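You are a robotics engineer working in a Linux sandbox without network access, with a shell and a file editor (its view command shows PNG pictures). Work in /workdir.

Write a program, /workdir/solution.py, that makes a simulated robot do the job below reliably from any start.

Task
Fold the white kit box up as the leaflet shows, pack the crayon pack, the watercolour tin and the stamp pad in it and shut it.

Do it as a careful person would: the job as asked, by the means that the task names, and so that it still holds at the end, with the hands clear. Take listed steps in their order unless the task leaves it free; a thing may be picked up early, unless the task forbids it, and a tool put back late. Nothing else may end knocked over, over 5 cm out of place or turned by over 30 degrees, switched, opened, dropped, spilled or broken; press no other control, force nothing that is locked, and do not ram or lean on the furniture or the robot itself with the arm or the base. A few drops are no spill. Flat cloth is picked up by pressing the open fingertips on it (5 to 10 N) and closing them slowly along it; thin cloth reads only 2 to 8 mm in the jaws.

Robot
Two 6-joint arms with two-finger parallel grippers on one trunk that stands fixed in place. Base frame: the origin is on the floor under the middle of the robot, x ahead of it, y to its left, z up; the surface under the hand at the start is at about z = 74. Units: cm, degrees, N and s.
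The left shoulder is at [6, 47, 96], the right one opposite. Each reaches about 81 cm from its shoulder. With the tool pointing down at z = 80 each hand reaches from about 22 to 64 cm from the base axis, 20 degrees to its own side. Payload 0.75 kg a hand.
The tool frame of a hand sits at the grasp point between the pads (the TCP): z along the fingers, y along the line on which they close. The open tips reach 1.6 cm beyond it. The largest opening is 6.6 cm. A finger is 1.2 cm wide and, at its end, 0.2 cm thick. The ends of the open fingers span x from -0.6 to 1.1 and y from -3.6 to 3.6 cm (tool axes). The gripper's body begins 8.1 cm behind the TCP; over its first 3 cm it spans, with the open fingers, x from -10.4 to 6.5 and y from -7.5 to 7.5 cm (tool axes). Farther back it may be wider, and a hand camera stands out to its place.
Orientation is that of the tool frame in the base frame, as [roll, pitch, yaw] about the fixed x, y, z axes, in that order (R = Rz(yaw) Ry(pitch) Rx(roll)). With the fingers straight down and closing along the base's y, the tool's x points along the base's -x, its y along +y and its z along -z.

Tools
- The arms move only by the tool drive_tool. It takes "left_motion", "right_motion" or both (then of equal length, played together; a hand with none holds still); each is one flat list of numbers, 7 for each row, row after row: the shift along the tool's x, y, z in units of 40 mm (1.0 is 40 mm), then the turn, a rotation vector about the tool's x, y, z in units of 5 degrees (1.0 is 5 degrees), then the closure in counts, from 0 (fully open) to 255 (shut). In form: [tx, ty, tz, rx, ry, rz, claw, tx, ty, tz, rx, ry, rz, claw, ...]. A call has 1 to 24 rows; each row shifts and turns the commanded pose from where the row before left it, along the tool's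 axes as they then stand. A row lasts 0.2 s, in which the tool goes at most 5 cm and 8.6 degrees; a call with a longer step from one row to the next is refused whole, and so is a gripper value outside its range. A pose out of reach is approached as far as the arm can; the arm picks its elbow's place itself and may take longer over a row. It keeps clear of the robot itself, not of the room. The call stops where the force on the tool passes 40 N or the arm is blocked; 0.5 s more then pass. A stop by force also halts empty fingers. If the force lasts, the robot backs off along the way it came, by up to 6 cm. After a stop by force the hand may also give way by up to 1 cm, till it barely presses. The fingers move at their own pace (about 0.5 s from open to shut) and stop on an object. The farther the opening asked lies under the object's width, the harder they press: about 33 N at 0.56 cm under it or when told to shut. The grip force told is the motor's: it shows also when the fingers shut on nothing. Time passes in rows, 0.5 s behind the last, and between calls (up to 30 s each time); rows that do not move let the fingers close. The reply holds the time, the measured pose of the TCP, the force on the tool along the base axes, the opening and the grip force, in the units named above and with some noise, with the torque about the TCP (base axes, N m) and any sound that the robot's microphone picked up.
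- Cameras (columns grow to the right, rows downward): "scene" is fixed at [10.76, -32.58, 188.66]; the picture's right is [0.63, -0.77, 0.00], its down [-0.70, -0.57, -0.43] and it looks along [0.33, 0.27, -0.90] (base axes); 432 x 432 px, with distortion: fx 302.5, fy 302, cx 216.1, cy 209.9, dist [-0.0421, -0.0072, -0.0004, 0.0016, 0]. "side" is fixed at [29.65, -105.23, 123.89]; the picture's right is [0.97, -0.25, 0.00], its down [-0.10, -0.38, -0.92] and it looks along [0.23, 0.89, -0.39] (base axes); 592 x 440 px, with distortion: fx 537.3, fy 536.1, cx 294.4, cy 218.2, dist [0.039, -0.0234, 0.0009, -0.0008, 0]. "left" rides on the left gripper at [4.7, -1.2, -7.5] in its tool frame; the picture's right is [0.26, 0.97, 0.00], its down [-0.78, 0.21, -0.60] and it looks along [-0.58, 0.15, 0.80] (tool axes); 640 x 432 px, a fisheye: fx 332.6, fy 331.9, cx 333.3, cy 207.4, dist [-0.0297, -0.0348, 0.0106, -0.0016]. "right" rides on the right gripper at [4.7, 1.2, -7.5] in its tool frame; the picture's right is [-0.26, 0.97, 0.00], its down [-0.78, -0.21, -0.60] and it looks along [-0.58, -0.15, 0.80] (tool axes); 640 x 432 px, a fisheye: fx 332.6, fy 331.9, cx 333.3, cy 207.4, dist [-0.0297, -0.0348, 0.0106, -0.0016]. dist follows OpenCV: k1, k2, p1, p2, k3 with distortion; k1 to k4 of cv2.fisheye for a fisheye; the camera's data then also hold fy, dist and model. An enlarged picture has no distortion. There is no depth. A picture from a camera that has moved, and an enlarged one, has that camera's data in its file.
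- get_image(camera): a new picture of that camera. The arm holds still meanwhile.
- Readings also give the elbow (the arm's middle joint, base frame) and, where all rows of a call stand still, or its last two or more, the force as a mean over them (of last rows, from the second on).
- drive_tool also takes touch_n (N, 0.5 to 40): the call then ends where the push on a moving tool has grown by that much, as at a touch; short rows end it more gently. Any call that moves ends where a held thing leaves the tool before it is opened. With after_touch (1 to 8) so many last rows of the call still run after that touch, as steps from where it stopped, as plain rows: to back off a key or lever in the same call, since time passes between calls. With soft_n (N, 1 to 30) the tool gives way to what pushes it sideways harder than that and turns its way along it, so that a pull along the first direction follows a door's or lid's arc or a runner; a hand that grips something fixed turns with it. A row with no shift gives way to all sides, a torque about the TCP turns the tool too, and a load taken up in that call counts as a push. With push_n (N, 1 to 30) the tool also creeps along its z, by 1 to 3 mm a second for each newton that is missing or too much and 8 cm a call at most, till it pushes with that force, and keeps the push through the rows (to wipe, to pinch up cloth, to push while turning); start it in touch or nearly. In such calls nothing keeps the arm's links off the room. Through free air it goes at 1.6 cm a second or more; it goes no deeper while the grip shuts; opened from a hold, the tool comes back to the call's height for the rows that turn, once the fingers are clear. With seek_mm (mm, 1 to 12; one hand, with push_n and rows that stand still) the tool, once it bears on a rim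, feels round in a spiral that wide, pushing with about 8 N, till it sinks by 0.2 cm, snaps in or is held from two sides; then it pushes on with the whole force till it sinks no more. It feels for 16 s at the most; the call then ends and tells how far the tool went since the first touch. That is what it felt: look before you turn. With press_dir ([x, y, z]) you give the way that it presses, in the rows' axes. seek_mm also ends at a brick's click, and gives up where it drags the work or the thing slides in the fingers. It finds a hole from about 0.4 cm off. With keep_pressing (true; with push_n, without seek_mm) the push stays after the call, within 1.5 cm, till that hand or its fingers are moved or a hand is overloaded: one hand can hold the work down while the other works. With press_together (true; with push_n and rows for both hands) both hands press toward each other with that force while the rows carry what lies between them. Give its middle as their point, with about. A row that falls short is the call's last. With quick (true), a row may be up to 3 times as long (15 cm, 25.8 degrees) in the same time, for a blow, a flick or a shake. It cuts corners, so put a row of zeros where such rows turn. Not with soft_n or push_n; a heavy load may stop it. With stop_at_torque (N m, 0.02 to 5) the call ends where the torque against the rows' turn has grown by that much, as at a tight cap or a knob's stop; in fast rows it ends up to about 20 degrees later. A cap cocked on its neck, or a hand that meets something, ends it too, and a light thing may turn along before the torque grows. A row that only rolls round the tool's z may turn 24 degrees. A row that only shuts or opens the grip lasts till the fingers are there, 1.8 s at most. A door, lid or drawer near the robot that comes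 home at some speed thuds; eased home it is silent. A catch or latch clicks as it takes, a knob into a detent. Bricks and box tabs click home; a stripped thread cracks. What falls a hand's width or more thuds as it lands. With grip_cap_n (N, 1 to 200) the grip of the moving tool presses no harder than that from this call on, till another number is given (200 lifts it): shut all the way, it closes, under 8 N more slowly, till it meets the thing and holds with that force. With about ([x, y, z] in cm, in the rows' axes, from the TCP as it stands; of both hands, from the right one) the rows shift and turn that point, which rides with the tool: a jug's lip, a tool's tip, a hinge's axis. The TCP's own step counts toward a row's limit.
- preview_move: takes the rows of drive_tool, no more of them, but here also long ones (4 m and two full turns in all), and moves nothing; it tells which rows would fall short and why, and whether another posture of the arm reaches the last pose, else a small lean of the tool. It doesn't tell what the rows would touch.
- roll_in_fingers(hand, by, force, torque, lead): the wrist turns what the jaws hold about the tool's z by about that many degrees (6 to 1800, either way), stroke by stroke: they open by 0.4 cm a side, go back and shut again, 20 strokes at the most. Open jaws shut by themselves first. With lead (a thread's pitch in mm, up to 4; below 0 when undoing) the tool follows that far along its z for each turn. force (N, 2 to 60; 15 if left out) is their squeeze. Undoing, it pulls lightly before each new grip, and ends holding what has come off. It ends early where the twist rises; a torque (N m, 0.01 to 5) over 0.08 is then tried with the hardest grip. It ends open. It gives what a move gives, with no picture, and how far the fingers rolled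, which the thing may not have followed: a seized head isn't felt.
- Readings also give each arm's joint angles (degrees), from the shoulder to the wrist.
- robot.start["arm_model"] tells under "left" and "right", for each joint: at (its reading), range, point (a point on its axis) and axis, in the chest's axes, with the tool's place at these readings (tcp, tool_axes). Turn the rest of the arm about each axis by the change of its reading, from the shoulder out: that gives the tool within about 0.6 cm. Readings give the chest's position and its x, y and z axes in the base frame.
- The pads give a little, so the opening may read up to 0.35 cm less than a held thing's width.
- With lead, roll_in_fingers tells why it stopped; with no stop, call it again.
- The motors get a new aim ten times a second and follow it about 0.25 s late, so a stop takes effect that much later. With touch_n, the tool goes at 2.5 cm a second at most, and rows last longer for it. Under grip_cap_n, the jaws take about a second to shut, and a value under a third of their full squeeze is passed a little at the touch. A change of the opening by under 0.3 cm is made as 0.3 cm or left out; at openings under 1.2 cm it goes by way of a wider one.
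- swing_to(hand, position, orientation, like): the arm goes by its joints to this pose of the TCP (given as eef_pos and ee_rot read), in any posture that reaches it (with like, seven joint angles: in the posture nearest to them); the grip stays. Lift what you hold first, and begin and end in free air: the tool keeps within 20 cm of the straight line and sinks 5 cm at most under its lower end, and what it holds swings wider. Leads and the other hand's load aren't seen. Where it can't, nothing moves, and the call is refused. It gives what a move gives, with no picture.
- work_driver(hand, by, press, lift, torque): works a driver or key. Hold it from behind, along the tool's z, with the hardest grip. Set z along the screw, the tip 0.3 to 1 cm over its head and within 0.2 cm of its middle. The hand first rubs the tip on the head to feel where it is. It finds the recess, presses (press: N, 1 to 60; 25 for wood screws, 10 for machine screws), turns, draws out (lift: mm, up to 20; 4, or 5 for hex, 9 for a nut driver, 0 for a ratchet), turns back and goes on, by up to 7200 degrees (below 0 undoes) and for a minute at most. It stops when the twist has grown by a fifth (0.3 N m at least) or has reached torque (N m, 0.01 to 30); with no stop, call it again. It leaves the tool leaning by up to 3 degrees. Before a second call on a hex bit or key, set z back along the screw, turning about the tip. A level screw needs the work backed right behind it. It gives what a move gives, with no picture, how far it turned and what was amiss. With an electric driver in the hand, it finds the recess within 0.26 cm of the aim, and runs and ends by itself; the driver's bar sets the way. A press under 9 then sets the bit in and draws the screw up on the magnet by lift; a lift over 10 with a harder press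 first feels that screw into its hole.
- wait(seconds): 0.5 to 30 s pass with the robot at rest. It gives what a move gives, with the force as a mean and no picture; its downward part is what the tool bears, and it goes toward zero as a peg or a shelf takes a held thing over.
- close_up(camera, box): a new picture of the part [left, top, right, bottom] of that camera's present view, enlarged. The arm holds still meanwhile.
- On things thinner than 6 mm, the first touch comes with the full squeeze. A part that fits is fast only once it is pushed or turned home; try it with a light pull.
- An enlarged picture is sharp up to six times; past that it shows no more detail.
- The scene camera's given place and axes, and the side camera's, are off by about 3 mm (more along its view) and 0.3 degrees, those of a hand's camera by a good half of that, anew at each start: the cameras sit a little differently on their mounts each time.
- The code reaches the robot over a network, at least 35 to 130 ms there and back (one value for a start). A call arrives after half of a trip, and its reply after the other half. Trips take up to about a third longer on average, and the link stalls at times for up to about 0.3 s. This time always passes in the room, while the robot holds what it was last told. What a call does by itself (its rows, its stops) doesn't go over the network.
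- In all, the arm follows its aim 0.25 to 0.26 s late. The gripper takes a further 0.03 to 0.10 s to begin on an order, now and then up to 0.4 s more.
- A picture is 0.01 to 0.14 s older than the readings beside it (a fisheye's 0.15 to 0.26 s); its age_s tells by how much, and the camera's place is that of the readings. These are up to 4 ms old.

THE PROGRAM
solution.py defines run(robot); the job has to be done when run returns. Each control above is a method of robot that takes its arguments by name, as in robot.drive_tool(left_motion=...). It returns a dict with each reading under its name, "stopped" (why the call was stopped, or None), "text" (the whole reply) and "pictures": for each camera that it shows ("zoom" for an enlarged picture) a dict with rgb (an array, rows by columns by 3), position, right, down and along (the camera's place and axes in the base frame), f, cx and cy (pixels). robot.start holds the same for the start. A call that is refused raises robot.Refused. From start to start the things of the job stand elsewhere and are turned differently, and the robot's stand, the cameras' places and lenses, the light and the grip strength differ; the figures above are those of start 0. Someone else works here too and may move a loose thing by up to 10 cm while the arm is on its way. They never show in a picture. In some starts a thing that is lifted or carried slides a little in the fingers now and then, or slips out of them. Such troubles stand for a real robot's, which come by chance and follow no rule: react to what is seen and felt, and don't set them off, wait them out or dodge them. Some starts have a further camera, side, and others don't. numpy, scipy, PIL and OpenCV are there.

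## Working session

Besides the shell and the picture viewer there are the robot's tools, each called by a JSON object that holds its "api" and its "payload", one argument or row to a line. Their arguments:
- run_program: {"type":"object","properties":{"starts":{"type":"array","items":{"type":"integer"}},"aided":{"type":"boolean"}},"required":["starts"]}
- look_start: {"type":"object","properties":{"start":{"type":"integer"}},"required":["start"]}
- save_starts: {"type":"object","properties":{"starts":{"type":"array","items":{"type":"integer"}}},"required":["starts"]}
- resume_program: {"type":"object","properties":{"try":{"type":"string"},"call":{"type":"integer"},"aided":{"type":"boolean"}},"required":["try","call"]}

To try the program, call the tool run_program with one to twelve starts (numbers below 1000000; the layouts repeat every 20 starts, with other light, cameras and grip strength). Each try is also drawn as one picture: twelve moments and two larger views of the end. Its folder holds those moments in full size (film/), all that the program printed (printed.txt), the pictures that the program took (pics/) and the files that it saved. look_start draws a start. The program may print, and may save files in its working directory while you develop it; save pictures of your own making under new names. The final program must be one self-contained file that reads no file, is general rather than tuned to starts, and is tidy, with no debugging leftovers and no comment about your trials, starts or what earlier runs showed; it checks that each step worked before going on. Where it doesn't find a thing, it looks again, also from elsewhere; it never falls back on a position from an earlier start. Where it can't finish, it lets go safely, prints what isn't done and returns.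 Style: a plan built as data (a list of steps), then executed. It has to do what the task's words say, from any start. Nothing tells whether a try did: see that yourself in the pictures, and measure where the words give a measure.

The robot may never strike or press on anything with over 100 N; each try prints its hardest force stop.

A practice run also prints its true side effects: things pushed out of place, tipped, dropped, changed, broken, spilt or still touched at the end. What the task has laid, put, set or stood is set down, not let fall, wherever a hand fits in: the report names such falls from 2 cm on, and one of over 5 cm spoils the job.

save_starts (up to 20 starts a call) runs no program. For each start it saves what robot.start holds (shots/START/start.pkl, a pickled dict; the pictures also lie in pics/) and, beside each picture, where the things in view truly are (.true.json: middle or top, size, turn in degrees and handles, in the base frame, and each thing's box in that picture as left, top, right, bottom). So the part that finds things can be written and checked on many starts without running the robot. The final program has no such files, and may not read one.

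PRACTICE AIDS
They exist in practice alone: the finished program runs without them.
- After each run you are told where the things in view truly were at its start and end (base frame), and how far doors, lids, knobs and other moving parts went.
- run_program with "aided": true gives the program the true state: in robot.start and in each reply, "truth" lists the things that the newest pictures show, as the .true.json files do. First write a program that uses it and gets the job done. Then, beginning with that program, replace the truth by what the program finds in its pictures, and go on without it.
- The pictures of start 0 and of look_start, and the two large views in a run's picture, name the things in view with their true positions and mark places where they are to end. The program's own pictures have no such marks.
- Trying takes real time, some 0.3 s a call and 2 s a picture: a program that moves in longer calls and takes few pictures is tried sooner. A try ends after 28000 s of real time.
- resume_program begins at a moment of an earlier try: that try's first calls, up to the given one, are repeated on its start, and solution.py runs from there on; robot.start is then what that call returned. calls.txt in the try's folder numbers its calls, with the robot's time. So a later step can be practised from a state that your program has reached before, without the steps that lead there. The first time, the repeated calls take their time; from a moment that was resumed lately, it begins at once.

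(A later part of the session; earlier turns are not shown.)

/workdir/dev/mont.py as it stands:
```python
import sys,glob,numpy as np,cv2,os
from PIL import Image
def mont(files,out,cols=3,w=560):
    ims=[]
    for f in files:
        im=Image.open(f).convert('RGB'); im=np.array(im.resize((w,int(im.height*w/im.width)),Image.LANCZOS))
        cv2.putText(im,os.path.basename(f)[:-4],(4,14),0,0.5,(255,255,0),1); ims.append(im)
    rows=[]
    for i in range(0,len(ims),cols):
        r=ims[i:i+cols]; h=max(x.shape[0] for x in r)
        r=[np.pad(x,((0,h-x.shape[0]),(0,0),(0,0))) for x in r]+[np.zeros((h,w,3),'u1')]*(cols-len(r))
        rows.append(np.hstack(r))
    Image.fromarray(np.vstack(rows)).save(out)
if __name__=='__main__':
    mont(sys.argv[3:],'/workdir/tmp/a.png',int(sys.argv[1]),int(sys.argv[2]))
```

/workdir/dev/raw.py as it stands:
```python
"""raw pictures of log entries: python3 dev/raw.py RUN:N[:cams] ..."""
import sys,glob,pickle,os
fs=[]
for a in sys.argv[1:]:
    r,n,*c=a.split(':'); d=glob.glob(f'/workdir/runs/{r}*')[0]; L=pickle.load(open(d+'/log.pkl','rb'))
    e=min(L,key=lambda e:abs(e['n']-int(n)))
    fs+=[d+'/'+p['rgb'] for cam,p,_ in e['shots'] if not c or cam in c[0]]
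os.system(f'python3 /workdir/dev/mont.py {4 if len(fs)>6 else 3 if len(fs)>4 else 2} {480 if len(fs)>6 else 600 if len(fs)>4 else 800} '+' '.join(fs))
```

```bash
cd /workdir && cat src/c_vision.py
```

```text
# ---------------------------------------------------------------- the eyes
# A state is projected into all pictures, and edges are looked for across each visible stretch of
# its borders. A beam search picks the edges that agree with each other, and so corrects the state,
# the places of the fixed cameras and the readings of the arms together.

FIXED_CAMERAS = ("scene", "side")
CAMERAS = (*FIXED_CAMERAS, *HANDS)
SLOTS = {camera: slice(6 * index, 6 * index + 6) for index, camera in enumerate(CAMERAS)}
# Standard deviations. A fixed camera is off by a shift and a turn, an arm by its six joint angles.
LASTING_ERRORS = np.array([0.3, 0.3, 0.45, 0.3, 0.3, 0.3] * 2 + [0.9, 0.6, 0.6, 2.5, 1.2, 2.5] * 2)
PASSING_ERRORS = np.array([0.02, 0.02, 0.02, 0.02, 0.02, 0.02] * 2 + [0.35, 0.4, 0.35, 0.4, 0.5, 0.5] * 2)
STILL_SPREAD = np.array([1.0, 1.0, 0.4, 2.5, 2.5, 3.0] + [6.0 if crease in ("back", "lid") else 4.0 for crease in CREASES])
MOVED_SPREAD = np.array([1.5, 1.5, 0.8, 4.0, 4.0, 5.0] + [0.5 if crease == "top" else 10.0 for crease in CREASES])
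RESTING_SPREAD = np.array([9.0, 9.0, 0.08, 0.3, 0.3, 9.0] + [10.0] * len(CREASES))
LATCHED_SPREAD = np.array([9.0] * 6 + [0.5 if crease in LATCHED else 10.0 for crease in CREASES])
TIPPED_SPREAD = np.r_[MOVED_SPREAD[:6], np.zeros(len(CREASES))]
GOODS_SPREAD = np.array([1.2, 1.2, 0.5, 1.5, 1.5, 8.0] + [0.01] * 5)
HELD_SPREAD = np.array([1.0, 1.0, 0.8, 8.0, 8.0, 4.0] + [0.01] * 5)
EDGE_NOISE = 0.13
TAP, CHOICES, BEAM = 0.1, 6, 40  # spacing of the samples across a border; edges and hypotheses kept
WORK_AREA = ([25, -42, TABLE], [65, 48, TABLE])
Fit = namedtuple("Fit", "state errors covariance score seen found")


def ramp(values, low, high):
    return np.clip((values - low) / (high - low), 0, 1)


def normed(vectors):
    return vectors / np.linalg.norm(vectors, axis=-1, keepdims=True)


def twists(axes, points):
    """The motions of one degree about each of some lines, as a turn and the origin's shift."""
    return np.radians(np.hstack([axes, np.cross(points, axes)]))


def free_twists(point):
    return np.vstack([np.eye(3, 6, 3), twists(np.eye(3), point)])


def state_twists(state):
    creases = [(state.frame(name)[0] @ [*panel.axis, 0], state.point(name, *panel.pivot))
               for name, panel in state.shape.panels.items() if panel.parent]
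    return np.vstack([free_twists(state.middle), twists(*map(np.array, zip(*creases)))])


def joint_twists(hand, q):
    _, axes, wrist, elbow = forward(hand, q)
    level, forearm = rot(Z, MIRROR[hand] * q[0])[:, 1], unit(wrist - elbow)
    pitch = rot(forearm, MIRROR[hand] * q[3]) @ level
    return twists(np.array([Z * MIRROR[hand], level, level, forearm * MIRROR[hand], pitch, axes[:, 2] * MIRROR[hand]]),
                  np.array([SHOULDER[hand], SHOULDER[hand], elbow, wrist, wrist, wrist]))


def robot_solids(arms):
    """Points that span the convex parts of the robot, with some margin."""
    cube = corners(*[[-1, 1]] * 3)
    solids = [np.vstack([along(a, b, 10.0) for a, b in itertools.combinations(corners(*zip(*STAND)), 2)])]
    for hand in HANDS:
        pose, (wrist, elbow) = arms.reached(hand), forward(hand, arms.read_joints(hand))[2:]
        solids += [(part.points[::3, None] + 0.35 * cube).reshape(-1, 3) @ pose.R.T + pose.p
                   for part in hand_solids(hand, round(pose.opening * 4) / 4)]
        for a, b, radius in ((wrist, elbow, 3.5), (elbow, SHOULDER[hand], 4.5), (SHOULDER[hand], SHOULDER[hand] - Z * 9, 8)):
            solids.append((along(a, b, 8.0)[:, None] + radius * cube).reshape(-1, 3))
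    return solids


def pixels(picture, local):
    """Where points, given in a camera's own axes, lie in its picture."""
    if picture.get("model") == "fisheye":
        radius = np.hypot(local[..., 0], local[..., 1]) + 1e-9
        angle = np.minimum(np.arctan2(radius, local[..., 2]), 1.5)
        scale = angle * np.polyval([*picture["dist"][::-1], 1], angle ** 2) / radius
    else:
        scale = 1 / np.maximum(local[..., 2], 1.0)
    return local[..., :2] * scale[..., None] * [picture["f"], picture.get("fy", picture["f"])] + [picture["cx"], picture["cy"]]


def camera_axes(picture):
    return np.column_stack([picture[axis] for axis in ("right", "down", "along")])


class View:
    """One picture, and the place of its camera."""

    def __init__(self, camera, picture, white, arms, errors):
        self.camera, self.picture = camera, picture
        if camera in HANDS:
            self.q, self.tool = arms.read_joints(camera), arms.read_pose(camera)
        self.locate(errors)
        self.rgb = (cv2.GaussianBlur(picture["rgb"].astype(np.float32), (0, 0), 0.7) + 8) / np.float32(white + 8)
        self.light = np.log(self.rgb.mean(2))
        self.blue = cv2.GaussianBlur(np.log(self.rgb[..., 2] / self.rgb[..., 0]), (0, 0), 0.8)
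        near_robot = np.zeros(self.light.shape, np.uint8)
        for points in robot_solids(arms):
            points = points[(points - self.position) @ self.axes[:, 2] > 1]
            if len(points):
                cv2.fillConvexPoly(near_robot, cv2.convexHull(np.int32(self.pixels(points))), 1)
        dark = (self.light < -2.4) | (near_robot > 0) & (self.light < np.where(np.abs(self.blue) < 0.13, -0.65, -1.7))
        dark = cv2.morphologyEx(np.uint8(dark), cv2.MORPH_OPEN, np.ones((5, 5)))
        self.clear = 1 - np.float32(cv2.dilate(dark, np.ones((7, 7))))

    def locate(self, errors):
        error, place, axes = errors[SLOTS[self.camera]], np.array(self.picture["position"]), camera_axes(self.picture)
        if self.camera in HANDS:
            true = Pose(*forward(self.camera, self.q + error)[:2], 0)
            turn = true.R @ self.tool.R.T
            self.position, self.axes = true.p + turn @ (place - self.tool.p), turn @ axes
            self.twists = joint_twists(self.camera, self.q + error)
        else:
            self.position, self.axes = place + error[:3], from_rotvec(np.radians(error[3:])) @ axes
            self.twists = free_twists(self.position)

    def pixels(self, points):
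        return pixels(self.picture, (points - self.position) @ self.axes)

    def look_for(self, hue):
        """Map what darkens at the thing's edge, what lies around it (1, the table; -1, other things), what
        looks like it and what is in the clear. Card has no hue."""
        if hue is None:
            likeness = ramp(self.light, -0.9, -0.5) * ramp(np.abs(self.blue), 0.16, 0.08)
            maps = self.light, ramp(self.blue, 0.05, 0.2) - ramp(self.blue, -0.25, -0.4), likeness, self.clear
        else:
            hsv = cv2.cvtColor(self.rgb, cv2.COLOR_RGB2HSV)
            likeness = ramp(hsv[..., 1], 0.38, 0.52) * ramp(np.abs(wrap(hsv[..., 0] - hue)), 20, 10) * (self.light > -2.6)
            labels = np.zeros(likeness.shape, np.float32)
            for patch in cv2.findContours(np.uint8(likeness > 0.5), cv2.RETR_EXTERNAL, cv2.CHAIN_APPROX_SIMPLE)[0]:
                cv2.fillConvexPoly(labels, cv2.convexHull(patch), 1)
            likeness = np.maximum(likeness, labels)
            maps = likeness / 2, 1 - likeness, likeness, np.maximum(self.clear, cv2.dilate(likeness, np.ones((5, 5))))
        self.maps = np.float32(np.dstack(maps))

    def sample(self, points):
        spots = np.float32(self.pixels(points)).reshape(-1, points.shape[-2], 2)
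        return np.moveaxis(cv2.remap(self.maps, spots, None, cv2.INTER_LINEAR).reshape(*points.shape[:-1], 4), -1, 0)


def first_hits(state, eye, points):
    """For each panel, where the rays from an eye to some points meet it, as shares of their lengths."""
    axes, origins = map(np.array, zip(*map(state.frame, state.shape.names)))
    eyes, rays = np.einsum("pi,pij->pj", eye - origins, axes)[:, None], (points.reshape(-1, 3) - eye) @ axes
    shares = -eyes[..., 2] / (rays[..., 2] + 1e-9)
    met = state.shape.contain(eyes + shares[..., None] * rays) & (shares > 0)
    return np.where(met, shares, np.inf).reshape(-1, *points.shape[:-1])


Borders = namedtuple("Borders", "owner points across face visible backed")


def visible_borders(state, view, whole=False):
    """The stretches of a state's borders that show as edges in a view."""
    shape = state.shape
    axes, origins = (np.array(part)[shape.owner] for part in zip(*map(state.frame, shape.names)))
    points = shape.stretches @ axes.transpose(0, 2, 1) + origins[:, None]
    outward, normal = np.einsum("sij,sj->si", axes, shape.outward), axes[:, :, 2]
    sight, tangent = normed(points[:, 2] - view.position), normed(points[:, -1] - points[:, 0])
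    across = normed(np.cross(tangent, sight))
    across *= np.sign((across * outward).sum(1))[:, None]
    others = (np.arange(len(shape.names))[:, None] != shape.owner)[..., None]
    hidden = ((first_hits(state, view.position, points - 0.2 * outward[:, None]) < 1) & others).any(0)
    beyond = np.where(others, first_hits(state, view.position, points + 0.25 * across[:, None]), np.inf)
    folded_on = (np.isfinite(beyond) & shape.joined[..., None]).any(0)
    spots, size = view.pixels(points), view.light.shape[::-1]
    visible = ~hidden & ~folded_on & (beyond.min(0) > 0.99) & (whole | ((spots > -40) & (spots < np.add(size, 40))).all(-1))
    keep = (visible.sum(1) >= 2) & (np.abs((tangent * sight).sum(1)) < 0.93)
    # The visible face ends this far from the middle of the card; a negative value leaves the cut in view.
    face = -np.sign((normal * sight).sum(1)) * (normal * across).sum(1)
    face = shape.thickness / 2 * np.where(shape.joined.any(0), 1, face)
    return Borders(*(part[keep] for part in (shape.owner, points, across, face, visible, np.isfinite(beyond).any(0))))


def edge_evidence(borders, view, reach):
    """How much speaks for each stretch's edge at each offset across it, and how much of the stretch is in the clear."""
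    taps = round(reach / TAP) + 8
    offsets = np.abs(borders.face)[:, None] + TAP * np.arange(-taps, taps + 1)
    light, around, _, clear = view.sample(borders.points[:, :, None] + (offsets[..., None] * borders.across[:, None])[:, None])

    def shifted(values, by):
        return np.roll(values, -by, -1)

    outside, foreign = np.maximum(around, 0), np.maximum(-around, 0)
    slope = shifted(light, 1) - shifted(light, -1)
    cut = np.round((borders.face - np.abs(borders.face)) / TAP).astype(int)
    falling = np.take_along_axis(-slope, (np.arange(2 * taps + 1) + cut[:, None])[:, None], -1)
    falling, rising = (np.maximum(step - 0.02, 0) / (np.abs(step) + 0.12) for step in (falling, slope))
    parting = np.clip(shifted(outside, 2) - shifted(outside, -2), 0, 1)
    strength = np.where(borders.backed[..., None], np.where(cut[:, None, None] < 0, 0.6, 0.75) * (falling + rising),
                        0.65 * falling * (1 - shifted(outside, -4)) + 0.55 * parting)
    clear = clear * borders.visible[..., None]
    strength = (strength * (1 - np.minimum(shifted(foreign, -4), shifted(foreign, -7))) - 0.15) * clear
    slants = [sum(shifted(strength[:, row], round(slant * (row - 2) / 2)) for row in range(5)) - 0.06 * abs(slant)
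              for slant in range(-4, 5)]
    return 1.5 * np.max(slants, 0)[:, 8:-8], clear[..., taps].mean(1)


def beam_search(rows, offsets, gains, mean, covariance):
    """The change that best explains the clues. Each has a row that tells how a change moves it, and
    some offsets at which it may lie, with what speaks for each."""
    noises = EDGE_NOISE ** 2 + (0.1 * offsets) ** 2
    means, covariances, scores = mean[None], covariance[None], np.zeros(1)
    for i in np.argsort(-gains[:, 0])[:np.sum(gains[:, 0] > 0.5)]:
        leverage = covariances @ rows[i]
        variance = (leverage @ rows[i])[:, None] + noises[i]
        surprise = offsets[i] - (means @ rows[i])[:, None]
        matched = gains[i] - (surprise ** 2 / variance + np.log(variance / EDGE_NOISE ** 2)) / 2
        foretold = ((matched > 0) & (variance < 2 * noises[i])).any(1)
        options = scores[:, None] + np.c_[matched, np.where(foretold, -np.inf, 0)]
        best = np.argsort(-options, None)[:BEAM]
        parent, choice = np.unravel_index(best[options.flat[best] > options.max() - 12], options.shape)
        gain = leverage[parent] * np.c_[1 / variance, 0 * scores][parent, choice, None]
        means = means[parent] + gain * np.c_[surprise, 0 * scores][parent, choice, None]
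        covariances, scores = covariances[parent] - gain[:, :, None] * leverage[parent, None], options[parent, choice]
    return means[0], covariances[0]


def motion_rows(state, owners, points, directions, camera=None, camera_twists=None):
    """How the state's changes and a camera's errors move points on panels along directions."""
    lines = np.hstack([np.cross(points, directions), directions])
    moved = np.hstack([np.ones((len(owners), 6)), state.shape.carried[owners]])
    errors = np.zeros((len(owners), len(LASTING_ERRORS)))
    if camera:
        errors[:, SLOTS[camera]] = -lines @ camera_twists.T
    return np.hstack([lines @ state_twists(state).T * moved, errors])


def edge_clues(state, view, reach):
    borders = visible_borders(state, view)
    if len(borders.owner):
        evidence = edge_evidence(borders, view, reach)[0]
        peaks = np.where(evidence >= cv2.dilate(evidence, np.ones((1, 5))), evidence, 0)
        taps = np.argsort(-peaks, 1)[:, :CHOICES]
        yield (motion_rows(state, borders.owner, borders.points[:, 2], borders.across, view.camera, view.twists),
               TAP * (taps - evidence.shape[1] // 2), np.take_along_axis(peaks, taps, 1))


def contact_clues(rows, gaps, gain):
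    return rows, np.repeat(gaps[:, None], CHOICES, 1), np.outer(np.full(len(gaps), gain), np.eye(CHOICES)[0])


def table_clues(state):
    """The corners of the base may well lie on the table, where they are close to it."""
    points = np.array([state(*corner) for corner in state.shape.panels["base"].outline])
    return contact_clues(motion_rows(state, [0] * 4, points, np.tile(Z, (4, 1))), TABLE + state.shape.thickness / 2 - points[:, 2], 3.0)


def grip_clues(state, grip, q):
    """A pinched panel lies along the pads."""
    place, axes = forward(grip.hand, q)[:2]
    points, normal = place + np.array([[-2, 0, 1], [2, 0, 1], [0, 0, -1.5]]) @ axes.T, state.frame(grip.panel)[0][:, 2]
    rows = motion_rows(state, [state.shape.names.index(grip.panel)] * 3, points, np.tile(normal, (3, 1)),
                       grip.hand, joint_twists(grip.hand, q))
    return contact_clues(rows, state.local(points, grip.panel)[:, 2], 5.0)


def fit(start, errors, covariance, views, contacts):
    """Fit a state and the errors of cameras and arms to the views, given the covariance of both."""
    state, now, count = start, errors, len(covariance) - len(errors)
    for reach in (3.5, 1.0):
        clues = contacts(state, now)
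        for view in views:
            view.locate(now)
            clues += edge_clues(state, view, reach)
        if not clues:
            return Fit(start, errors, covariance, -np.inf, *np.zeros((2, len(start.shape.names))))
        change, spread = beam_search(*map(np.concatenate, zip(*clues)), np.r_[state.change_to(start), errors - now], covariance)
        state, now = state.changed(change[:count]), now + change[count:]
    tallies = np.zeros((3, len(state.shape.names)))
    for view in views:
        view.locate(now)
        borders = visible_borders(state, view)
        if len(borders.owner):
            evidence, clear = edge_evidence(borders, view, 2 * TAP)
            support, weight = np.maximum(evidence.max(1), 0), clear * np.where(borders.backed.any(1), 0.4, 1)
            for tally, values in zip(tallies, (support - 2.0 * weight, weight, weight * (support > 1.2 * clear))):
                np.add.at(tally, borders.owner, values)
    return Fit(state, now, spread, tallies[0].sum(), *tallies[1:])


def wanting(result, share, panels=slice(None)):
    """Whether less than this share of the borders in plain view has been found in the pictures."""
    return result.found[panels].sum() < share * result.seen[panels].sum() - 0.5


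def likely_places(state, views, middles, headings, count=3):
    """The state moved to those of the given places and headings where it best covers what looks like it."""
    found = []
    for heading in headings:
        turned, scores = state.turned(Z, heading - state.heading, state.middle), 0
        shifts = np.c_[middles - state.middle[:2], np.zeros(len(middles))][:, None]
        inside = turned.points()
        for view in views:
            borders = visible_borders(turned, view, whole=True)
            around = (borders.points[:, 2] + 1.3 * borders.across)[~borders.backed.any(1)]
            scores += view.sample(inside[::len(inside) // 60] + shifts)[2].mean(1) - view.sample(around + shifts)[2].mean(1)
        found.append((scores.max(), turned.changed(np.r_[shifts[scores.argmax(), 0], np.zeros(len(state.angles) + 3)])))
    return [place for _, place in sorted(found, key=lambda option: -option[0])[:count]]


def grid(low, high, spacing):
    return corners(*(along(a, b, spacing) for a, b in zip(low[:2], high)), [0])[:, :2]


class Eyes:
    """Takes the pictures, and keeps what they have told of the cameras and of the arms."""

    def __init__(self, arms):
        self.arms = arms
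        self.fixed = {camera: picture for camera, picture in arms.robot.start["pictures"].items() if camera in FIXED_CAMERAS}
        self.white, self.box = {}, FLAT
        self.errors, self.covariance = np.zeros(len(LASTING_ERRORS)), np.diag(LASTING_ERRORS ** 2)

    def view(self, camera, points, hue):
        if camera in HANDS:
            reply = self.arms.robot.get_image(camera=camera)
        else:
            whole = self.fixed[camera]
            spots = pixels(whole, (points[:, None] + corners(*[[-4, 4]] * 3) - whole["position"]) @ camera_axes(whole))
            window = np.clip([spots.min((0, 1)), spots.max((0, 1))], 0, whole["rgb"].shape[1::-1])
            reply = self.arms.robot.close_up(camera=camera, box=np.int32(window).ravel().tolist())
        picture = next(iter(reply["pictures"].values()))
        if camera not in self.white:
            colours = picture["rgb"].reshape(-1, 3)
            self.white[camera] = np.median(colours[colours.sum(1) >= np.percentile(colours.sum(1), 80)], 0)
        view = View(camera, picture, self.white[camera], self.arms, self.errors)
        view.look_for(hue)
        return view

    def views(self, points, hands, hue=None):
        """With one fixed camera alone, both hands' cameras have to give the depth."""
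        return [self.view(camera, points, hue) for camera in (*self.fixed, *(hands if len(self.fixed) > 1 else HANDS))]

    def fit(self, start, spread, views, contacts=lambda state, errors: []):
        covariance = np.diag(np.r_[spread, PASSING_ERRORS] ** 2)
        covariance[len(spread):, len(spread):] += self.covariance
        return fit(start, self.errors, covariance, views, contacts)

    def learn(self, result):
        """Keep the lasting part of the fitted errors, and tell the arms all of theirs."""
        count = len(self.errors)
        prior = self.covariance + np.diag(PASSING_ERRORS ** 2)
        gain = self.covariance @ np.linalg.inv(prior)
        self.errors = self.errors + gain @ (result.errors - self.errors)
        self.covariance = self.covariance - gain @ (prior - result.covariance[-count:, -count:]) @ gain.T
        self.covariance += np.diag(LASTING_ERRORS / 40) ** 2
        for hand in HANDS:
            self.arms.arm[hand].error = result.errors[SLOTS[hand]]

    def fit_box(self, expected, spread, views, grips, lost):
        """The best fit; where parts of it find no edges, other places and angles are tried as well."""
        def contacts(state, errors):
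            return [table_clues(state), *(grip_clues(state, grip, self.arms.read_joints(grip.hand) + errors[SLOTS[grip.hand]])
                                          for grip in grips)]

        def better(starts, spread=spread):
            return max([best, *(self.fit(start, spread, views, contacts) for start in starts)], key=merit)

        def merit(result):
            return result.score - 2.5 * np.log1p((expected.change_to(result.state) / spread) ** 2).sum()

        def swung():
            return (best.state.folded(back=back, lid=lid) for back in (15, 40, 65, 90) for lid in (10, 35, 60, 90))

        best = self.fit(expected, spread, views, contacts)
        if lost or wanting(best, 0.7):
            middles = grid(*(WORK_AREA if lost else (expected.middle - 13.5, expected.middle + 13.5)), 1.5)
            headings = expected.heading + (np.arange(-180, 180, 6) if lost else np.arange(-42, 43, 6))
            best = better(likely_places(expected, views[:len(self.fixed)], middles, headings))
        if expected.latched and wanting(best, 0.75, BLANK.carried[:, CREASES.index("back")]):
            best = better(swung())
        if wanting(best, 0.8):
            best = better((tipped_back(best.state, by) for by in (-15, 0, 15, 30)), np.maximum(spread, TIPPED_SPREAD))
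        for index, crease in enumerate(CREASES):
            if spread[6 + index] > 1 and wanting(best, 0.65, BLANK.carried[:, index]):
                best = better(best.state.folded({crease: angle}) for angle in range(0, 125, 18))
        return best

    def find_box(self, expected, hands=(), grips=(), lost=False):
        """The box's state near the one expected, or anywhere if it is lost; None if nothing fits."""
        spread = np.minimum(STILL_SPREAD + 0.3 * np.abs(self.box.change_to(expected)), MOVED_SPREAD)
        if expected.latched:
            expected, spread = expected.folded(LATCHED), np.minimum(spread, LATCHED_SPREAD)
        if not grips and expected.tilt < 4:
            expected, spread = expected.placed(*expected.place), np.minimum(spread, RESTING_SPREAD)
        views = self.views(corners(*zip(*WORK_AREA)) if lost else expected.points(), hands)
        best = self.fit_box(expected, spread, views, grips, lost)
        self.last = best, views
        if wanting(best, 0.6) or best.found.sum() < 10:
            return None
        self.learn(best)
        # An angle that the pictures hardly tell keeps its value, so that it cannot creep from look to look.
        change, doubt = expected.change_to(best.state), np.sqrt(np.diag(best.covariance))[:len(spread)]
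        change[6:] *= (np.abs(change) > 2 * doubt ** 2 / spread)[6:]
        self.box = expected.changed(change)
        return self.box

    def find_goods(self, goods, expected=None, hands=(), spread=GOODS_SPREAD):
        """The state of one of the goods, near the one expected or anywhere on the table; None if nothing fits."""
        views = self.views(expected.points() if expected else corners(*zip(*WORK_AREA)), hands, goods.hue)
        starts = [expected] if expected else likely_places(
            block(goods).placed(0, 0, 0, 0.3), views[:len(self.fixed)], grid(*WORK_AREA, 1.5), np.arange(-180, 0, 15))
        best = max((self.fit(start, spread, views) for start in starts), key=lambda result: result.score)
        self.last = best, views
        if wanting(best, 0.6 if expected else 0.45) or best.found.sum() < 4:
            return None
        if hands:
            self.learn(best)
        return best.state
```

```bash
cd /workdir && sed -n 323,422p src/e_steps.py; cat dev/hook.py
```

```text
def bring(job, place, tolerance):
    """Slide the box to a place, in as many goes as the arms' reach makes necessary."""
    for _ in range(5):
        box = job.box
        if distance_to(box, place) < tolerance:
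            return
        for share in (1.0, 0.6, 0.35):
            stop = box.toward(box.placed(*place), share).place
            grip = first_easy(handles(box), lambda grip: grip_ease(grip, box, sliding(box, stop)), 0.9)
            if not grip:
                raise Setback("the box has nothing to be taken by")
            if grip_ease(grip, box, sliding(box, stop)) > 0.5:
                break
        job.park([other_hand(grip.hand)])
        job.carry(sliding(job.take([grip], lambda box: sliding(box, stop), opening=3.2), stop))
        job.release([grip.hand])
        job.park([grip.hand])
        job.see(hands=HANDS)
    raise Setback("the box cannot be brought to its place")


def crease_back(job, tip_at, leave_at):
    """Tip the tray while the back wall is held down, so that the lid comes to stand off the table."""
    def tipping(box):
        return [tipped_back(box.folded(back=0, lid=0, inner=min(box.angles["inner"], 92 - box.angles["top"] - degrees)), degrees)
                for degrees in np.linspace(0, 84, 9)[1:]]

    box = job.take([Grip(LEFT, "inner", (-5, 16.2), -68, -1)],
                   lambda box: sliding(box, tip_at) + tipping(box.placed(*tip_at)), opening=3.2)
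    job.carry(sliding(box, tip_at))
    job.hold_down(RIGHT, (0, -13, CARD), aim(60, 55), 10)
    box = job.see()
    box = box.placed(*box.place)
    job.carry(tipping(box))
    job.arms.wait(3)
    job.carry(tipping(box)[-2:3:-1])
    job.park([RIGHT])
    job.carry(tipping(box)[3::-1] + sliding(box.folded(back=13, inner=72), leave_at))
    job.release([LEFT])
    job.box = job.box.folded(inner=52)


def hold_base(job):
    if not job.arms.arm[RIGHT].force:
        job.hold_down(RIGHT, (0, -1, CARD), aim(60, 66, 180), 13)


def raise_front(job, fold_at):
    """Crease the front wall by the handle, while the right hand holds the base down."""
    def raising(box):
        half, up = box.folded(front=45, inner=48), box.folded(front=87, inner=14)
        return box.until(half, 4) + half.until(up, 4)

    job.park([RIGHT])
    box = job.take([Grip(LEFT, "inner", (4, 16.1), -90, -1)],
                   lambda box: sliding(box, fold_at) + raising(box.placed(*fold_at)), opening=3.2)
    job.carry(sliding(box, fold_at))
    hold_base(job)
    job.carry(raising(job.see()), pace=2.0)
    job.arms.wait(2)
    job.carry(job.box.until(job.box.folded(front=30, inner=78), 4), pace=2.0)
    job.arms.wait(2)
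    job.carry([job.box.folded(front=44, inner=48)], pace=2.0)
    job.release([LEFT], depth=5.0)


def rolled(box, front, slope):
    """The box with its front wall at an angle, and the inner wall sloping down from that by so much."""
    return box.folded(front=front, inner=180 + slope - front - box.angles["top"])


def tip_height(job, hand):
    return job.box.local(job.arms.reached(hand).tip)[2]


def rock_inner_wall(job):
    """Press on the inner wall and rock it across the ears; tell whether the side walls have come upright."""
    arms = job.arms
    for _ in range(7):
        arms.bear({LEFT: 16})
        arms.wait(2.5)
        box = job.see(rolled(job.box, job.box.angles["front"], np.interp(tip_height(job, LEFT), [4.5, 7.0], [26, -10])), [LEFT])
        if max(box.angles["near"], box.angles["far"]) > 88 and tip_height(job, LEFT) < 5.7:
            return True
        stroke = 0.4 if box.angles["front"] > 81 else -0.4
        if not 4.2 < box.local(arms.reached(LEFT).tip)[1] + stroke < 6.8:
            break
        arms.go(LEFT, arms.pose(LEFT).shifted(box.direction(0, stroke)))
    return False


def push_inner_wall(job):
    """The left fingertips raise the front wall by the inner wall, and press this down on the ears.

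    The ears stand too high as long as the side walls lean out. These right themselves only while the
    inner wall slides across the ears, so it lands on them with the front wall not yet upright.
    """
    arms = job.arms

    def finger(box):


# ================================================================ development hook
import sys, pickle, traceback, os, time
np.set_printoptions(suppress=True, linewidth=200, precision=2)
TRUTH = {'right side': ('near', (-12.06, 0), (-9.4, 0)), 'left side': ('far', (12.06, 0), (9.4, 0)),
         'right front ear': ('near front ear', (-12.05, 10.76), (-12.12, 7.82)), 'right back ear': ('near back ear', (-12.05, -10.76), (-12.12, -7.82)),
         'left front ear': ('far front ear', (12.05, 10.76), (12.12, 7.82)), 'left back ear': ('far back ear', (12.05, -10.76), (12.12, -7.82)),
         'front wall': ('front', (0, 10.82), (0, 8.15)), 'wall top': ('top', (0, 13.8), (0, 13.46)), 'inner wall': ('inner', (0, 16.74), (0, 14.12)),
         'back wall': ('back', (0, -10.82), (0, -8.15)), 'lid': ('lid', (0, -21.14), (0, -13.47)),
         'right lid wing': ('near wing', (-11, -21.47), (-8.95, -21.15)), 'left lid wing': ('far wing', (11, -21.47), (8.95, -21.15))}
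SHORT = {n: ''.join(w[0] for w in n.split()).upper() if ' ' in n else n for n in CREASES}


def from_truth(truth, fresh, expected=None):
    a = {**(expected.angles if expected else {}), **{(TRUTH[n][0] if n in TRUTH else 'flap'): t['now'] for n, t in truth.items() if 'now' in t and n in fresh}}
    m = Box([0, 0, 0], np.eye(3), a); A = []; B = []
    def chain(k): return k == 'base' or (any(TRUTH.get(n, [0])[0] == k for n in fresh) and chain(BLANK.panels[k].parent))
    for n in fresh:
        t = truth[n]
        if n == 'white kit box' and 'centre' in t and t.get('size', [0, 0, 0])[2] < 0.5: A.append(np.zeros(3)); B.append(t['centre'])
        if n in TRUTH:
            k, ce, pv = TRUTH[n]
            if chain(BLANK.panels[k].parent) and 'pivot' in t: A.append(m.point(k, *pv)); B.append(t['pivot'])
            if chain(k) and 'centre' in t: A.append(m.point(k, *ce)); B.append(t['centre'])
    if len(A) < 3: return None
    A = np.array(A); B = np.array(B, float)
    R = Rotation.align_vectors(B - B.mean(0), A - A.mean(0))[0].as_matrix()
    return Box(B.mean(0) - R @ A.mean(0), R, a)


def brief(b, o=None):
    return (f"{np.round(b.middle, 1)} th {b.heading:.0f} up {np.round(np.degrees(np.arcsin(b.axes[2, :2])))} "
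            + ' '.join(f'{SHORT[k]}={v:.0f}' for k, v in b.angles.items() if abs(v - (o.angles[k] if o else 0)) > 1.9))


class Spy:
    """counts calls and gathers the truth"""
    def __init__(s, robot):
        s.robot, s.start, s.Refused = robot, robot.start, robot.Refused
        s.n, s.truth, s.fresh, s.shots, s.t = 0, {}, [], [], 0
    def __getattr__(s, tool):
        def call(**k):
            try: r = getattr(s.robot, tool)(**k)
            except s.Refused as e: print('  REFUSED', tool, str(e)[:200]); raise
            s.n += 1; s.t = r.get('t', s.t)
            if tool in ('get_image', 'close_up'):
                p = dict(next(iter(r['pictures'].values()))); name = f"v{s.n:04d}_{k['camera']}.png"
                if PICTURES: cv2.imwrite(name, p['rgb'][..., ::-1])
                p['rgb'] = name; s.shots.append((k['camera'], p, k.get('box')))
                for t in r.get('truth') or []:
                    n = t['name'].replace('white kit box ', ''); s.truth[n] = t
                    if n not in s.fresh: s.fresh.append(n)
            else:
                s.fresh, s.shots = [], []
                extra = [l for l in r['text'].split('\n') if not re.match(r'(t:|left_|right_|chest|left joints|right joints|stops so far|$)', l)]
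                if extra: print(f'  [{s.n}] TXT', ' | '.join(extra)[:200])
            return r
        return call


def hands_line(job, box):
    out = ''
    for h in HANDS:
        r = job.arms.reached(h)
        if hand_gap(h, r, box.points()) < 1.5:
            out += f" | {h[0].upper()} {np.round(box.local(r.tip), 1)} e{np.round(box.axes.T @ (r.tip - job.arms.pose(h).tip), 1)} F{np.round(box.axes.T @ job.arms.readings[h + '_force']).astype(int)} w{job.arms.width(h)}"
    return out


LOG = []
_see = Job.see


def shoot(job, box, hands):
    for cam in ('scene', 'side'):
        c = job.arms.robot.cams.get(cam)
        if c is None: continue
        P = box.points() if box else np.array([[25, -40, 74], [65, 20, 74], [25, 40, 74], [65, -40, 74.]])
        d = P - c['position']; q = np.c_[d @ c['right'], d @ c['down']] / (d @ c['along'])[:, None] * c['f'] + [c['cx'], c['cy']]
        m = 5 * c['f'] / (d @ c['along']).mean(); H, W = c['rgb'].shape[:2]
        lo, hi = np.clip(q.min(0) - m, 0, [W, H]), np.clip(q.max(0) + m, 0, [W, H])
        job.arms.robot.close_up(camera=cam, box=[int(x) for x in (*lo, *hi)])
    for h in hands: job.arms.robot.get_image(camera=h)


def entry(job, **more):
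    spy = job.arms.robot
    LOG.append(dict(n=spy.n, step=STATE['step'], shots=list(spy.shots), truth=dict(spy.truth), fresh=list(spy.fresh), joints={h: job.arms.read_joints(h) for h in HANDS},
                    error={h: job.arms.arm[h].error.copy() for h in HANDS}, grips=[tuple(g) for g in job.grips.values()],
                    readings={k: v for k, v in job.arms.readings.items() if k not in ('pictures', 'truth', 'arm_model')}, **more))
    spy.shots = []


plain = lambda b: b and (b.middle, b.axes, b.angles)
SHOWN = [None]


def dev_see(job, expected=None, hands=(), lost=False):
    spy = job.arms.robot; expected = expected or job.box
    if type(spy.robot).__name__ == 'Fake':
        job.box = spy.robot.see(expected, lost, job); return job.box
    failure, before = None, freeze({k: v for k, v in vars(job.eyes).items() if k in ('errors', 'covariance', 'box', 'white')})
    try: _see(job, expected, hands, lost)
    except Setback as e: failure = e
    true = from_truth(spy.truth, spy.fresh, job.box) if spy.truth else None
    if MODE == 'truth' and true: job.box, failure = true, None
    caller = sys._getframe(1).f_code.co_name; shown = true or job.box; F = job.eyes.last[0]
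    line = f'[{spy.n}] {spy.t:.0f}s {caller}: {brief(shown, SHOWN[0])}{hands_line(job, job.box)}'
    if true:
        bad = {SHORT[k]: round(job.box.angles[k] - v) for k, v in true.angles.items() if abs(job.box.angles[k] - v) > 6}
        off, turn = job.box.middle - true.middle, angle_between(job.box.axes, true.axes)
        if bad or np.linalg.norm(off) > 0.9 or turn > 3: line += f" ## off {np.round(off, 1)} {turn:.0f}d {' '.join(f'{k}{v:+d}' for k, v in bad.items())}"
    if failure or F.found.sum() < 0.72 * F.seen.sum(): line += f" ## {'LOST' if failure else 'weak'} {F.found.sum():.0f}/{F.seen.sum():.0f}"
    print(line, flush=True); SHOWN[0] = shown
    entry(job, caller=caller, hands=list(hands), lost=lost, true=plain(true), expected=plain(expected), found=plain(job.box), eyes=before)
    if failure: raise failure
    return job.box


_find = Job.find


def goods_truth(goods, t):
    return block(goods).placed(*t['centre'][:2], t['yaw'], t['centre'][2] - goods.size[2] / 2 - TABLE - CARD / 2)


def dev_find(job, goods, expected=None, hands=(), spread=GOODS_SPREAD):
    spy = job.arms.robot
    if type(spy.robot).__name__ == 'Fake':
        job.lying[goods] = expected or goods_truth(goods, spy.robot.truth[goods.name]); return job.lying[goods]
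    failure, before = None, freeze({k: v for k, v in vars(job.eyes).items() if k in ('errors', 'covariance', 'box', 'white')})
    try: _find(job, goods, expected, hands, spread)
    except Setback as e: failure = e
    t = spy.truth.get(goods.name); true = t and goods_truth(goods, t); F = job.eyes.last[0]; got = F.state
    print(f'[{spy.n}] {spy.t:.0f}s {goods.name}: {np.round(got.middle, 1)} {got.heading:.0f} in box {np.round(job.box.local(got.middle), 1)} {F.found.sum():.0f}/{F.seen.sum():.0f} views {len(spy.shots)}', 'LOST' if failure else '',
          f'tilt {t["tilt"]} fresh {goods.name in spy.fresh} off {np.round(got.middle - true.middle, 1)} {wrap(2 * (got.heading - true.heading)) / 2:.0f}' if t else '', f'w{job.arms.width(LEFT)}', flush=True)
    entry(job, caller='find', goods=goods.name, hands=list(hands), true=plain(job.box), expected=plain(expected), found=plain(got), eyes=before)
    if failure: raise failure
    return job.lying[goods]


Job.see, Job.find = dev_see, dev_find
STATE = {'step': 0}


def freeze(x):
    if isinstance(x, Box): return ('Box', x.middle, x.axes, x.angles, next((tuple(g) for g in (TIN, CRAYONS, PAD) if block(g).shape is x.shape), None))
    if isinstance(x, (Pose, Grip)): return (type(x).__name__, *x)
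    if isinstance(x, dict): return {(('Goods', *k) if isinstance(k, Goods) else k): freeze(v) for k, v in x.items()}
    return x.copy() if isinstance(x, np.ndarray) else x


def thaw(x):
    if isinstance(x, tuple) and x and isinstance(x[0], str):
        if x[0] == 'Box': return Box(*x[1:4], block(Goods(*x[4])).shape if x[4] else BLANK)
        if x[0] in ('Pose', 'Goods', 'Grip'): return globals()[x[0]](*x[1:])
    if isinstance(x, dict): return {thaw(k): thaw(v) for k, v in x.items()}
    return x


def mark(job, key):
    spy = job.arms.robot
    MARKS[key] = pickle.loads(pickle.dumps(dict(n=spy.n, truth=spy.truth, cams=spy.cams, arm={h: freeze(vars(a)) for h, a in job.arms.arm.items()}, clicks=job.arms.clicks,
                      readings={k: v for k, v in job.arms.readings.items() if k not in ('pictures', 'truth')},
                      job=freeze({k: v for k, v in vars(job).items() if k not in ('arms', 'eyes')}), eyes=freeze({k: v for k, v in vars(job.eyes).items() if k not in ('arms', 'last', 'fixed')}))))
    print(f'== mark {key} call {spy.n} t {spy.t:.0f}', flush=True)


MARKS = {}


def where():
    tb = sys.exc_info()[2]
    while tb.tb_next: tb = tb.tb_next
    L = tb.tb_frame.f_locals
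    print('   ', {k: (np.round(v[-1]) if k == 'q' and v is not None and np.ndim(v) == 2 else v) for k, v in L.items() if k in ('q', 'joints', 'hand', 'needed')}, L['best'][0] if 'best' in L else '')


def run(robot):
    old = sys.stdout; sys.stdout = open('out.txt', 'w'); spy = Spy(robot); t0 = time.time()
    try:
        first = 0
        if RESUME and (robot.start['t'] > 0 or type(robot).__name__ == 'Fake'):
            MARKS.update(pickle.load(open(RESUME[0] + '/marks.pkl', 'rb'))); s = MARKS[RESUME[1]]
            spy.start = {**s['readings'], 'pictures': s['cams']}; job = Job(spy)
            spy.n, spy.truth, spy.cams, job.arms.clicks = s['n'], s['truth'], s['cams'], s['clicks']
            for h in HANDS: vars(job.arms.arm[h]).update(thaw(s['arm'][h]))
            vars(job).update(thaw(s['job'])); vars(job.eyes).update(thaw(s['eyes']))
            for k in [k for k, v in MARKS.items() if v['n'] > s['n']]: del MARKS[k]
            first = RESUME[1] if isinstance(RESUME[1], int) else len(PLAN)
        else:
            spy.cams = {k: v for k, v in robot.start['pictures'].items() if k in ('scene', 'side')}
            job = Job(spy); start(job)
        for number in range(first, min(len(PLAN), LAST)):
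            STATE['step'] = number; mark(job, number); print('==', PLAN[number].name)
            if not carry_out(job, PLAN[number]):
                print('NOT DONE', PLAN[number].name); break
        else:
            if first < min(len(PLAN), LAST): mark(job, min(len(PLAN), LAST))
            if 'extra' in globals(): extra(job)
        print('END', brief(job.box), 'real', round(time.time() - t0))
    except Exception:
        traceback.print_exc(file=sys.stdout, limit=-4); where()
    finally:
        pickle.dump(MARKS, open('marks.pkl', 'wb')); pickle.dump(LOG, open('log.pkl', 'wb'))
        sys.stdout.close(); sys.stdout = old
```

```bash
cd /workdir && python3 dev/raw.py 090_start13:700 090_start9:693; cat runs/090_start13/printed.txt | tail -5; grep -h "in box" runs/08[5-9]*/out.txt runs/090*/out.txt | grep -v "in box \[ *-\?[0-9]\.[0-9]* *-\?[0-9]\.[0-9]* " | sed 's/in box \[[^]]*\]//' | cut -c1-140
```

```text
[790] 1004s watercolour tin: [46.  33.4 74.7] -104  18/25 views 2  tilt 0 fresh True off [ 0.8 -0.2  0.2] -1 w6.59
[794] 1009s watercolour tin: [45.9 33.2 74.6] -104  37/39 views 3  tilt 0 fresh True off [ 0.7 -0.4  0. ] -1 w6.59
[822] 1033s crayon pack: [36.8 35.6 74.3] -98  19/22 views 2  tilt 0 fresh True off [ 0.6  0.2 -0.3] 0 w5.67
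[826] 1037s crayon pack: [37.  35.3 74.4] -99  34/34 views 3  tilt 0 fresh True off [ 0.8 -0.1 -0.2] -1 w6.56
[854] 1060s stamp pad: [55.1 31.9 74.1] -99  14/19 views 2  tilt 0 fresh True off [ 0.9  0.1 -0.5] -2 w5.91
[858] 1066s stamp pad: [55.  31.6 74.1] -99  30/31 views 3  tilt 0 fresh True off [ 0.8 -0.2 -0.5] -2 w6.59
[952] 1158s watercolour tin: [47.9 31.3 74.5] -91  16/21 views 2  tilt 0 fresh True off [-0.3 -0.1 -0.1] -3 w6.61
[956] 1162s watercolour tin: [47.9 31.1 74.4] -89  33/34 views 3  tilt 0 fresh True off [-0.3 -0.3 -0.1] -1 w6.61
[984] 1186s crayon pack: [37.6 30.8 74.6] -68  16/24 views 2  tilt 0 fresh True off [-1.4  0.1 -0. ] 15 w5.67
[988] 1189s crayon pack: [38.7 30.4 74.6] -84  30/30 views 3  tilt 0 fresh True off [-0.3 -0.3  0. ] -1 w6.54
[992] 1191s crayon pack: [38.7 30.3 74.7] -84  30/30 views 3  tilt 0 fresh True off [-0.3 -0.4  0.1] -1 w6.54
[1020] 1215s stamp pad: [57.1 32.  74.2] -86  19/24 views 2  tilt 0 fresh True off [-0.3  0.  -0.4] -4 w5.92
[1024] 1220s stamp pad: [57.1 31.9 74.1] -83  36/36 views 3  tilt 0 fresh True off [-0.3 -0.1 -0.5] -1 w6.61
[757] 945s watercolour tin: [41.1 34.3 74.3] -98  19/26 views 2  tilt 0 fresh True off [-0.3  0.1 -0.3] -0 w6.61
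[761] 949s watercolour tin: [41.  34.  74.3] -98  40/40 views 3  tilt 0 fresh True off [-0.4 -0.2 -0.2] -0 w6.61
[789] 972s crayon pack: [31.7 34.9 74.1] -93  19/22 views 2  tilt 0 fresh True off [-0.5 -0.4 -0.5] 0 w5.65
[793] 976s crayon pack: [31.8 35.1 74.2] -93  33/33 views 3  tilt 0 fresh True off [-0.4 -0.2 -0.4] 0 w6.55
[821] 999s stamp pad: [50.3 33.4 74.1] -95  14/18 views 2  tilt 0 fresh True off [-0.2  0.2 -0.5] -3 w5.89
[825] 1004s stamp pad: [50.1 33.2 74.2] -93  30/30 views 3  tilt 0 fresh True off [-0.4 -0.  -0.4] -1 w6.61
[789] 1027s watercolour tin: [45.7 31.7 75.4] -85  9/17 views 2  tilt 0 fresh True off [-0.7  0.1  0.8] -1 w6.6
[793] 1030s watercolour tin: [45.7 31.5 74.8] -85  33/33 views 3  tilt 0 fresh True off [-0.7 -0.1  0.2] -1 w6.6
[821] 1054s crayon pack: [36.6 29.9 75. ] -79  15/18 views 2  tilt 0 fresh True off [-0.6 -0.5  0.4] 0 w5.76
[825] 1057s crayon pack: [36.6 30.2 74.8] -80  30/30 views 3  tilt 0 fresh True off [-0.6 -0.2  0.2] -1 w6.56
[854] 1081s stamp pad: [54.9 32.9 74.5] -81  18/27 views 2  tilt 0 fresh True off [-0.6  0.  -0.1] -3 w6.01
[858] 1085s stamp pad: [54.8 32.9 74.4] -79  39/39 views 3  tilt 0 fresh True off [-0.7 -0.  -0.2] -1 w6.6
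[636] 896s watercolour tin: [44.1 32.1 74.3] -98  18/25 views 2  tilt 0 fresh True off [ 0.4 -0.4 -0.2] -2 w6.6
[640] 900s watercolour tin: [44.1 31.7 74.3] -97  39/39 views 3  tilt 0 fresh True off [ 0.4 -0.8 -0.2] -1 w6.6
[667] 923s crayon pack: [34.7 32.7 74.2] -91  19/22 views 2  tilt 0 fresh True off [ 0.1 -0.5 -0.4] 0 w5.76
[671] 926s crayon pack: [35.  32.5 74.4] -92  35/35 views 3  tilt 0 fresh True off [ 0.4 -0.7 -0.2] -1 w6.56
[698] 950s stamp pad: [53.3 31.2 74.4] -93  14/19 views 2  tilt 0 fresh True off [ 0.4 -0.5 -0.2] -3 w6.0
[702] 955s stamp pad: [53.3 30.9 74.3] -92  31/31 views 3  tilt 0 fresh True off [ 0.4 -0.8 -0.3] -2 w6.6
[692] 902s watercolour tin: [43.  31.2 74.8] -74  12/23 views 2  tilt 0 fresh True off [-3.4 -0.4  0.2] 10 w6.6
[696] 905s watercolour tin: [45.7 31.5 74.7] -85  33/33 views 3  tilt 0 fresh True off [-0.7 -0.1  0.1] -1 w6.6
[700] 907s watercolour tin: [45.7 31.5 74.6] -85  34/34 views 3  tilt 0 fresh True off [-0.7 -0.1  0.1] -1 w6.6
[724] 934s watercolour tin: [46.3 31.9 75.2] -85  9/17 views 2  tilt 0 fresh True off [-0.6  0.2  0.6] -2 w6.58
[728] 938s watercolour tin: [46.2 31.7 74.7] -84  34/34 views 3  tilt 0 fresh True off [-0.7 -0.   0.1] -1 w6.58
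[756] 961s crayon pack: [36.9 29.9 75. ] -79  15/18 views 2  tilt 0 fresh True off [-0.6 -0.4  0.4] -0 w5.76
[760] 964s crayon pack: [36.8 30.2 74.7] -80  30/30 views 3  tilt 0 fresh True off [-0.7 -0.1  0.1] -1 w6.56
[788] 987s stamp pad: [55.1 32.8 74.4] -81  19/27 views 2  tilt 0 fresh True off [-0.6  0.  -0.2] -3 w6.01
[792] 991s stamp pad: [55.  32.8 74.3] -78  39/39 views 3  tilt 0 fresh True off [-0.7  0.  -0.3] -0 w6.6
[631] 861s watercolour tin: [43.9 32.9 74.1] -117  10/14 views 2  tilt 0 fresh True off [-0.2 -0.5 -0.5] -2 w6.61
[635] 866s watercolour tin: [43.9 32.9 73.9] -116  28/30 views 3  tilt 0 fresh True off [-0.2 -0.5 -0.7] -1 w6.61
[662] 889s crayon pack: [35.4 35.9 74.7] -113  24/26 views 2  tilt 0 fresh True off [-0.3 -1.1  0.1] -3 w5.78
[666] 893s crayon pack: [35.4 36.3 74.5] -111  36/36 views 3  tilt 0 fresh True off [-0.3 -0.7 -0.1] -1 w6.57
[695] 918s stamp pad: [52.2 29.2 74.4] -109  19/22 views 2  tilt 0 fresh True off [-0.4 -0.5 -0.2] -0 w6.03
[699] 923s stamp pad: [52.2 28.9 74.4] -110  34/34 views 3  tilt 0 fresh True off [-0.4 -0.8 -0.2] -1 w6.61
[657] 831s watercolour tin: [50.3 30.6 75.5] -91  17/25 views 2  tilt 0 fresh True off [-0.1 -0.4  1. ] -1 w6.6
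[661] 835s watercolour tin: [50.3 30.6 75.3] -90  36/38 views 3  tilt 0 fresh True off [-0.1 -0.4  0.8] 0 w6.6
[689] 856s crayon pack: [40.9 29.9 75.9] -84  10/16 views 2  tilt 0 fresh True off [-0.3 -0.7  1.3] 1 w5.76
[693] 859s crayon pack: [41.1 30.2 75.6] -85  25/28 views 3  tilt 0 fresh True off [-0.1 -0.4  1. ] -0 w6.56
[716] 883s crayon pack: [42.7 29.2 74.3] -90  9/16 views 2  tilt 0 fresh True off [-0.4  0.  -0.3] -3 w6.58
[720] 887s crayon pack: [43.  29.2 74.5] -87  24/28 views 3  tilt 0 fresh True off [-0.1  0.  -0.1] -0 w6.58
[748] 909s stamp pad: [59.5 31.5 74.4] -88  19/22 views 2  tilt 0 fresh True off [-0.1  0.1 -0.2] -4 w6.01
[752] 914s stamp pad: [59.5 31.4 74.4] -85  33/34 views 3  tilt 0 fresh True off [-0.1 -0.  -0.2] -1 w6.6
```

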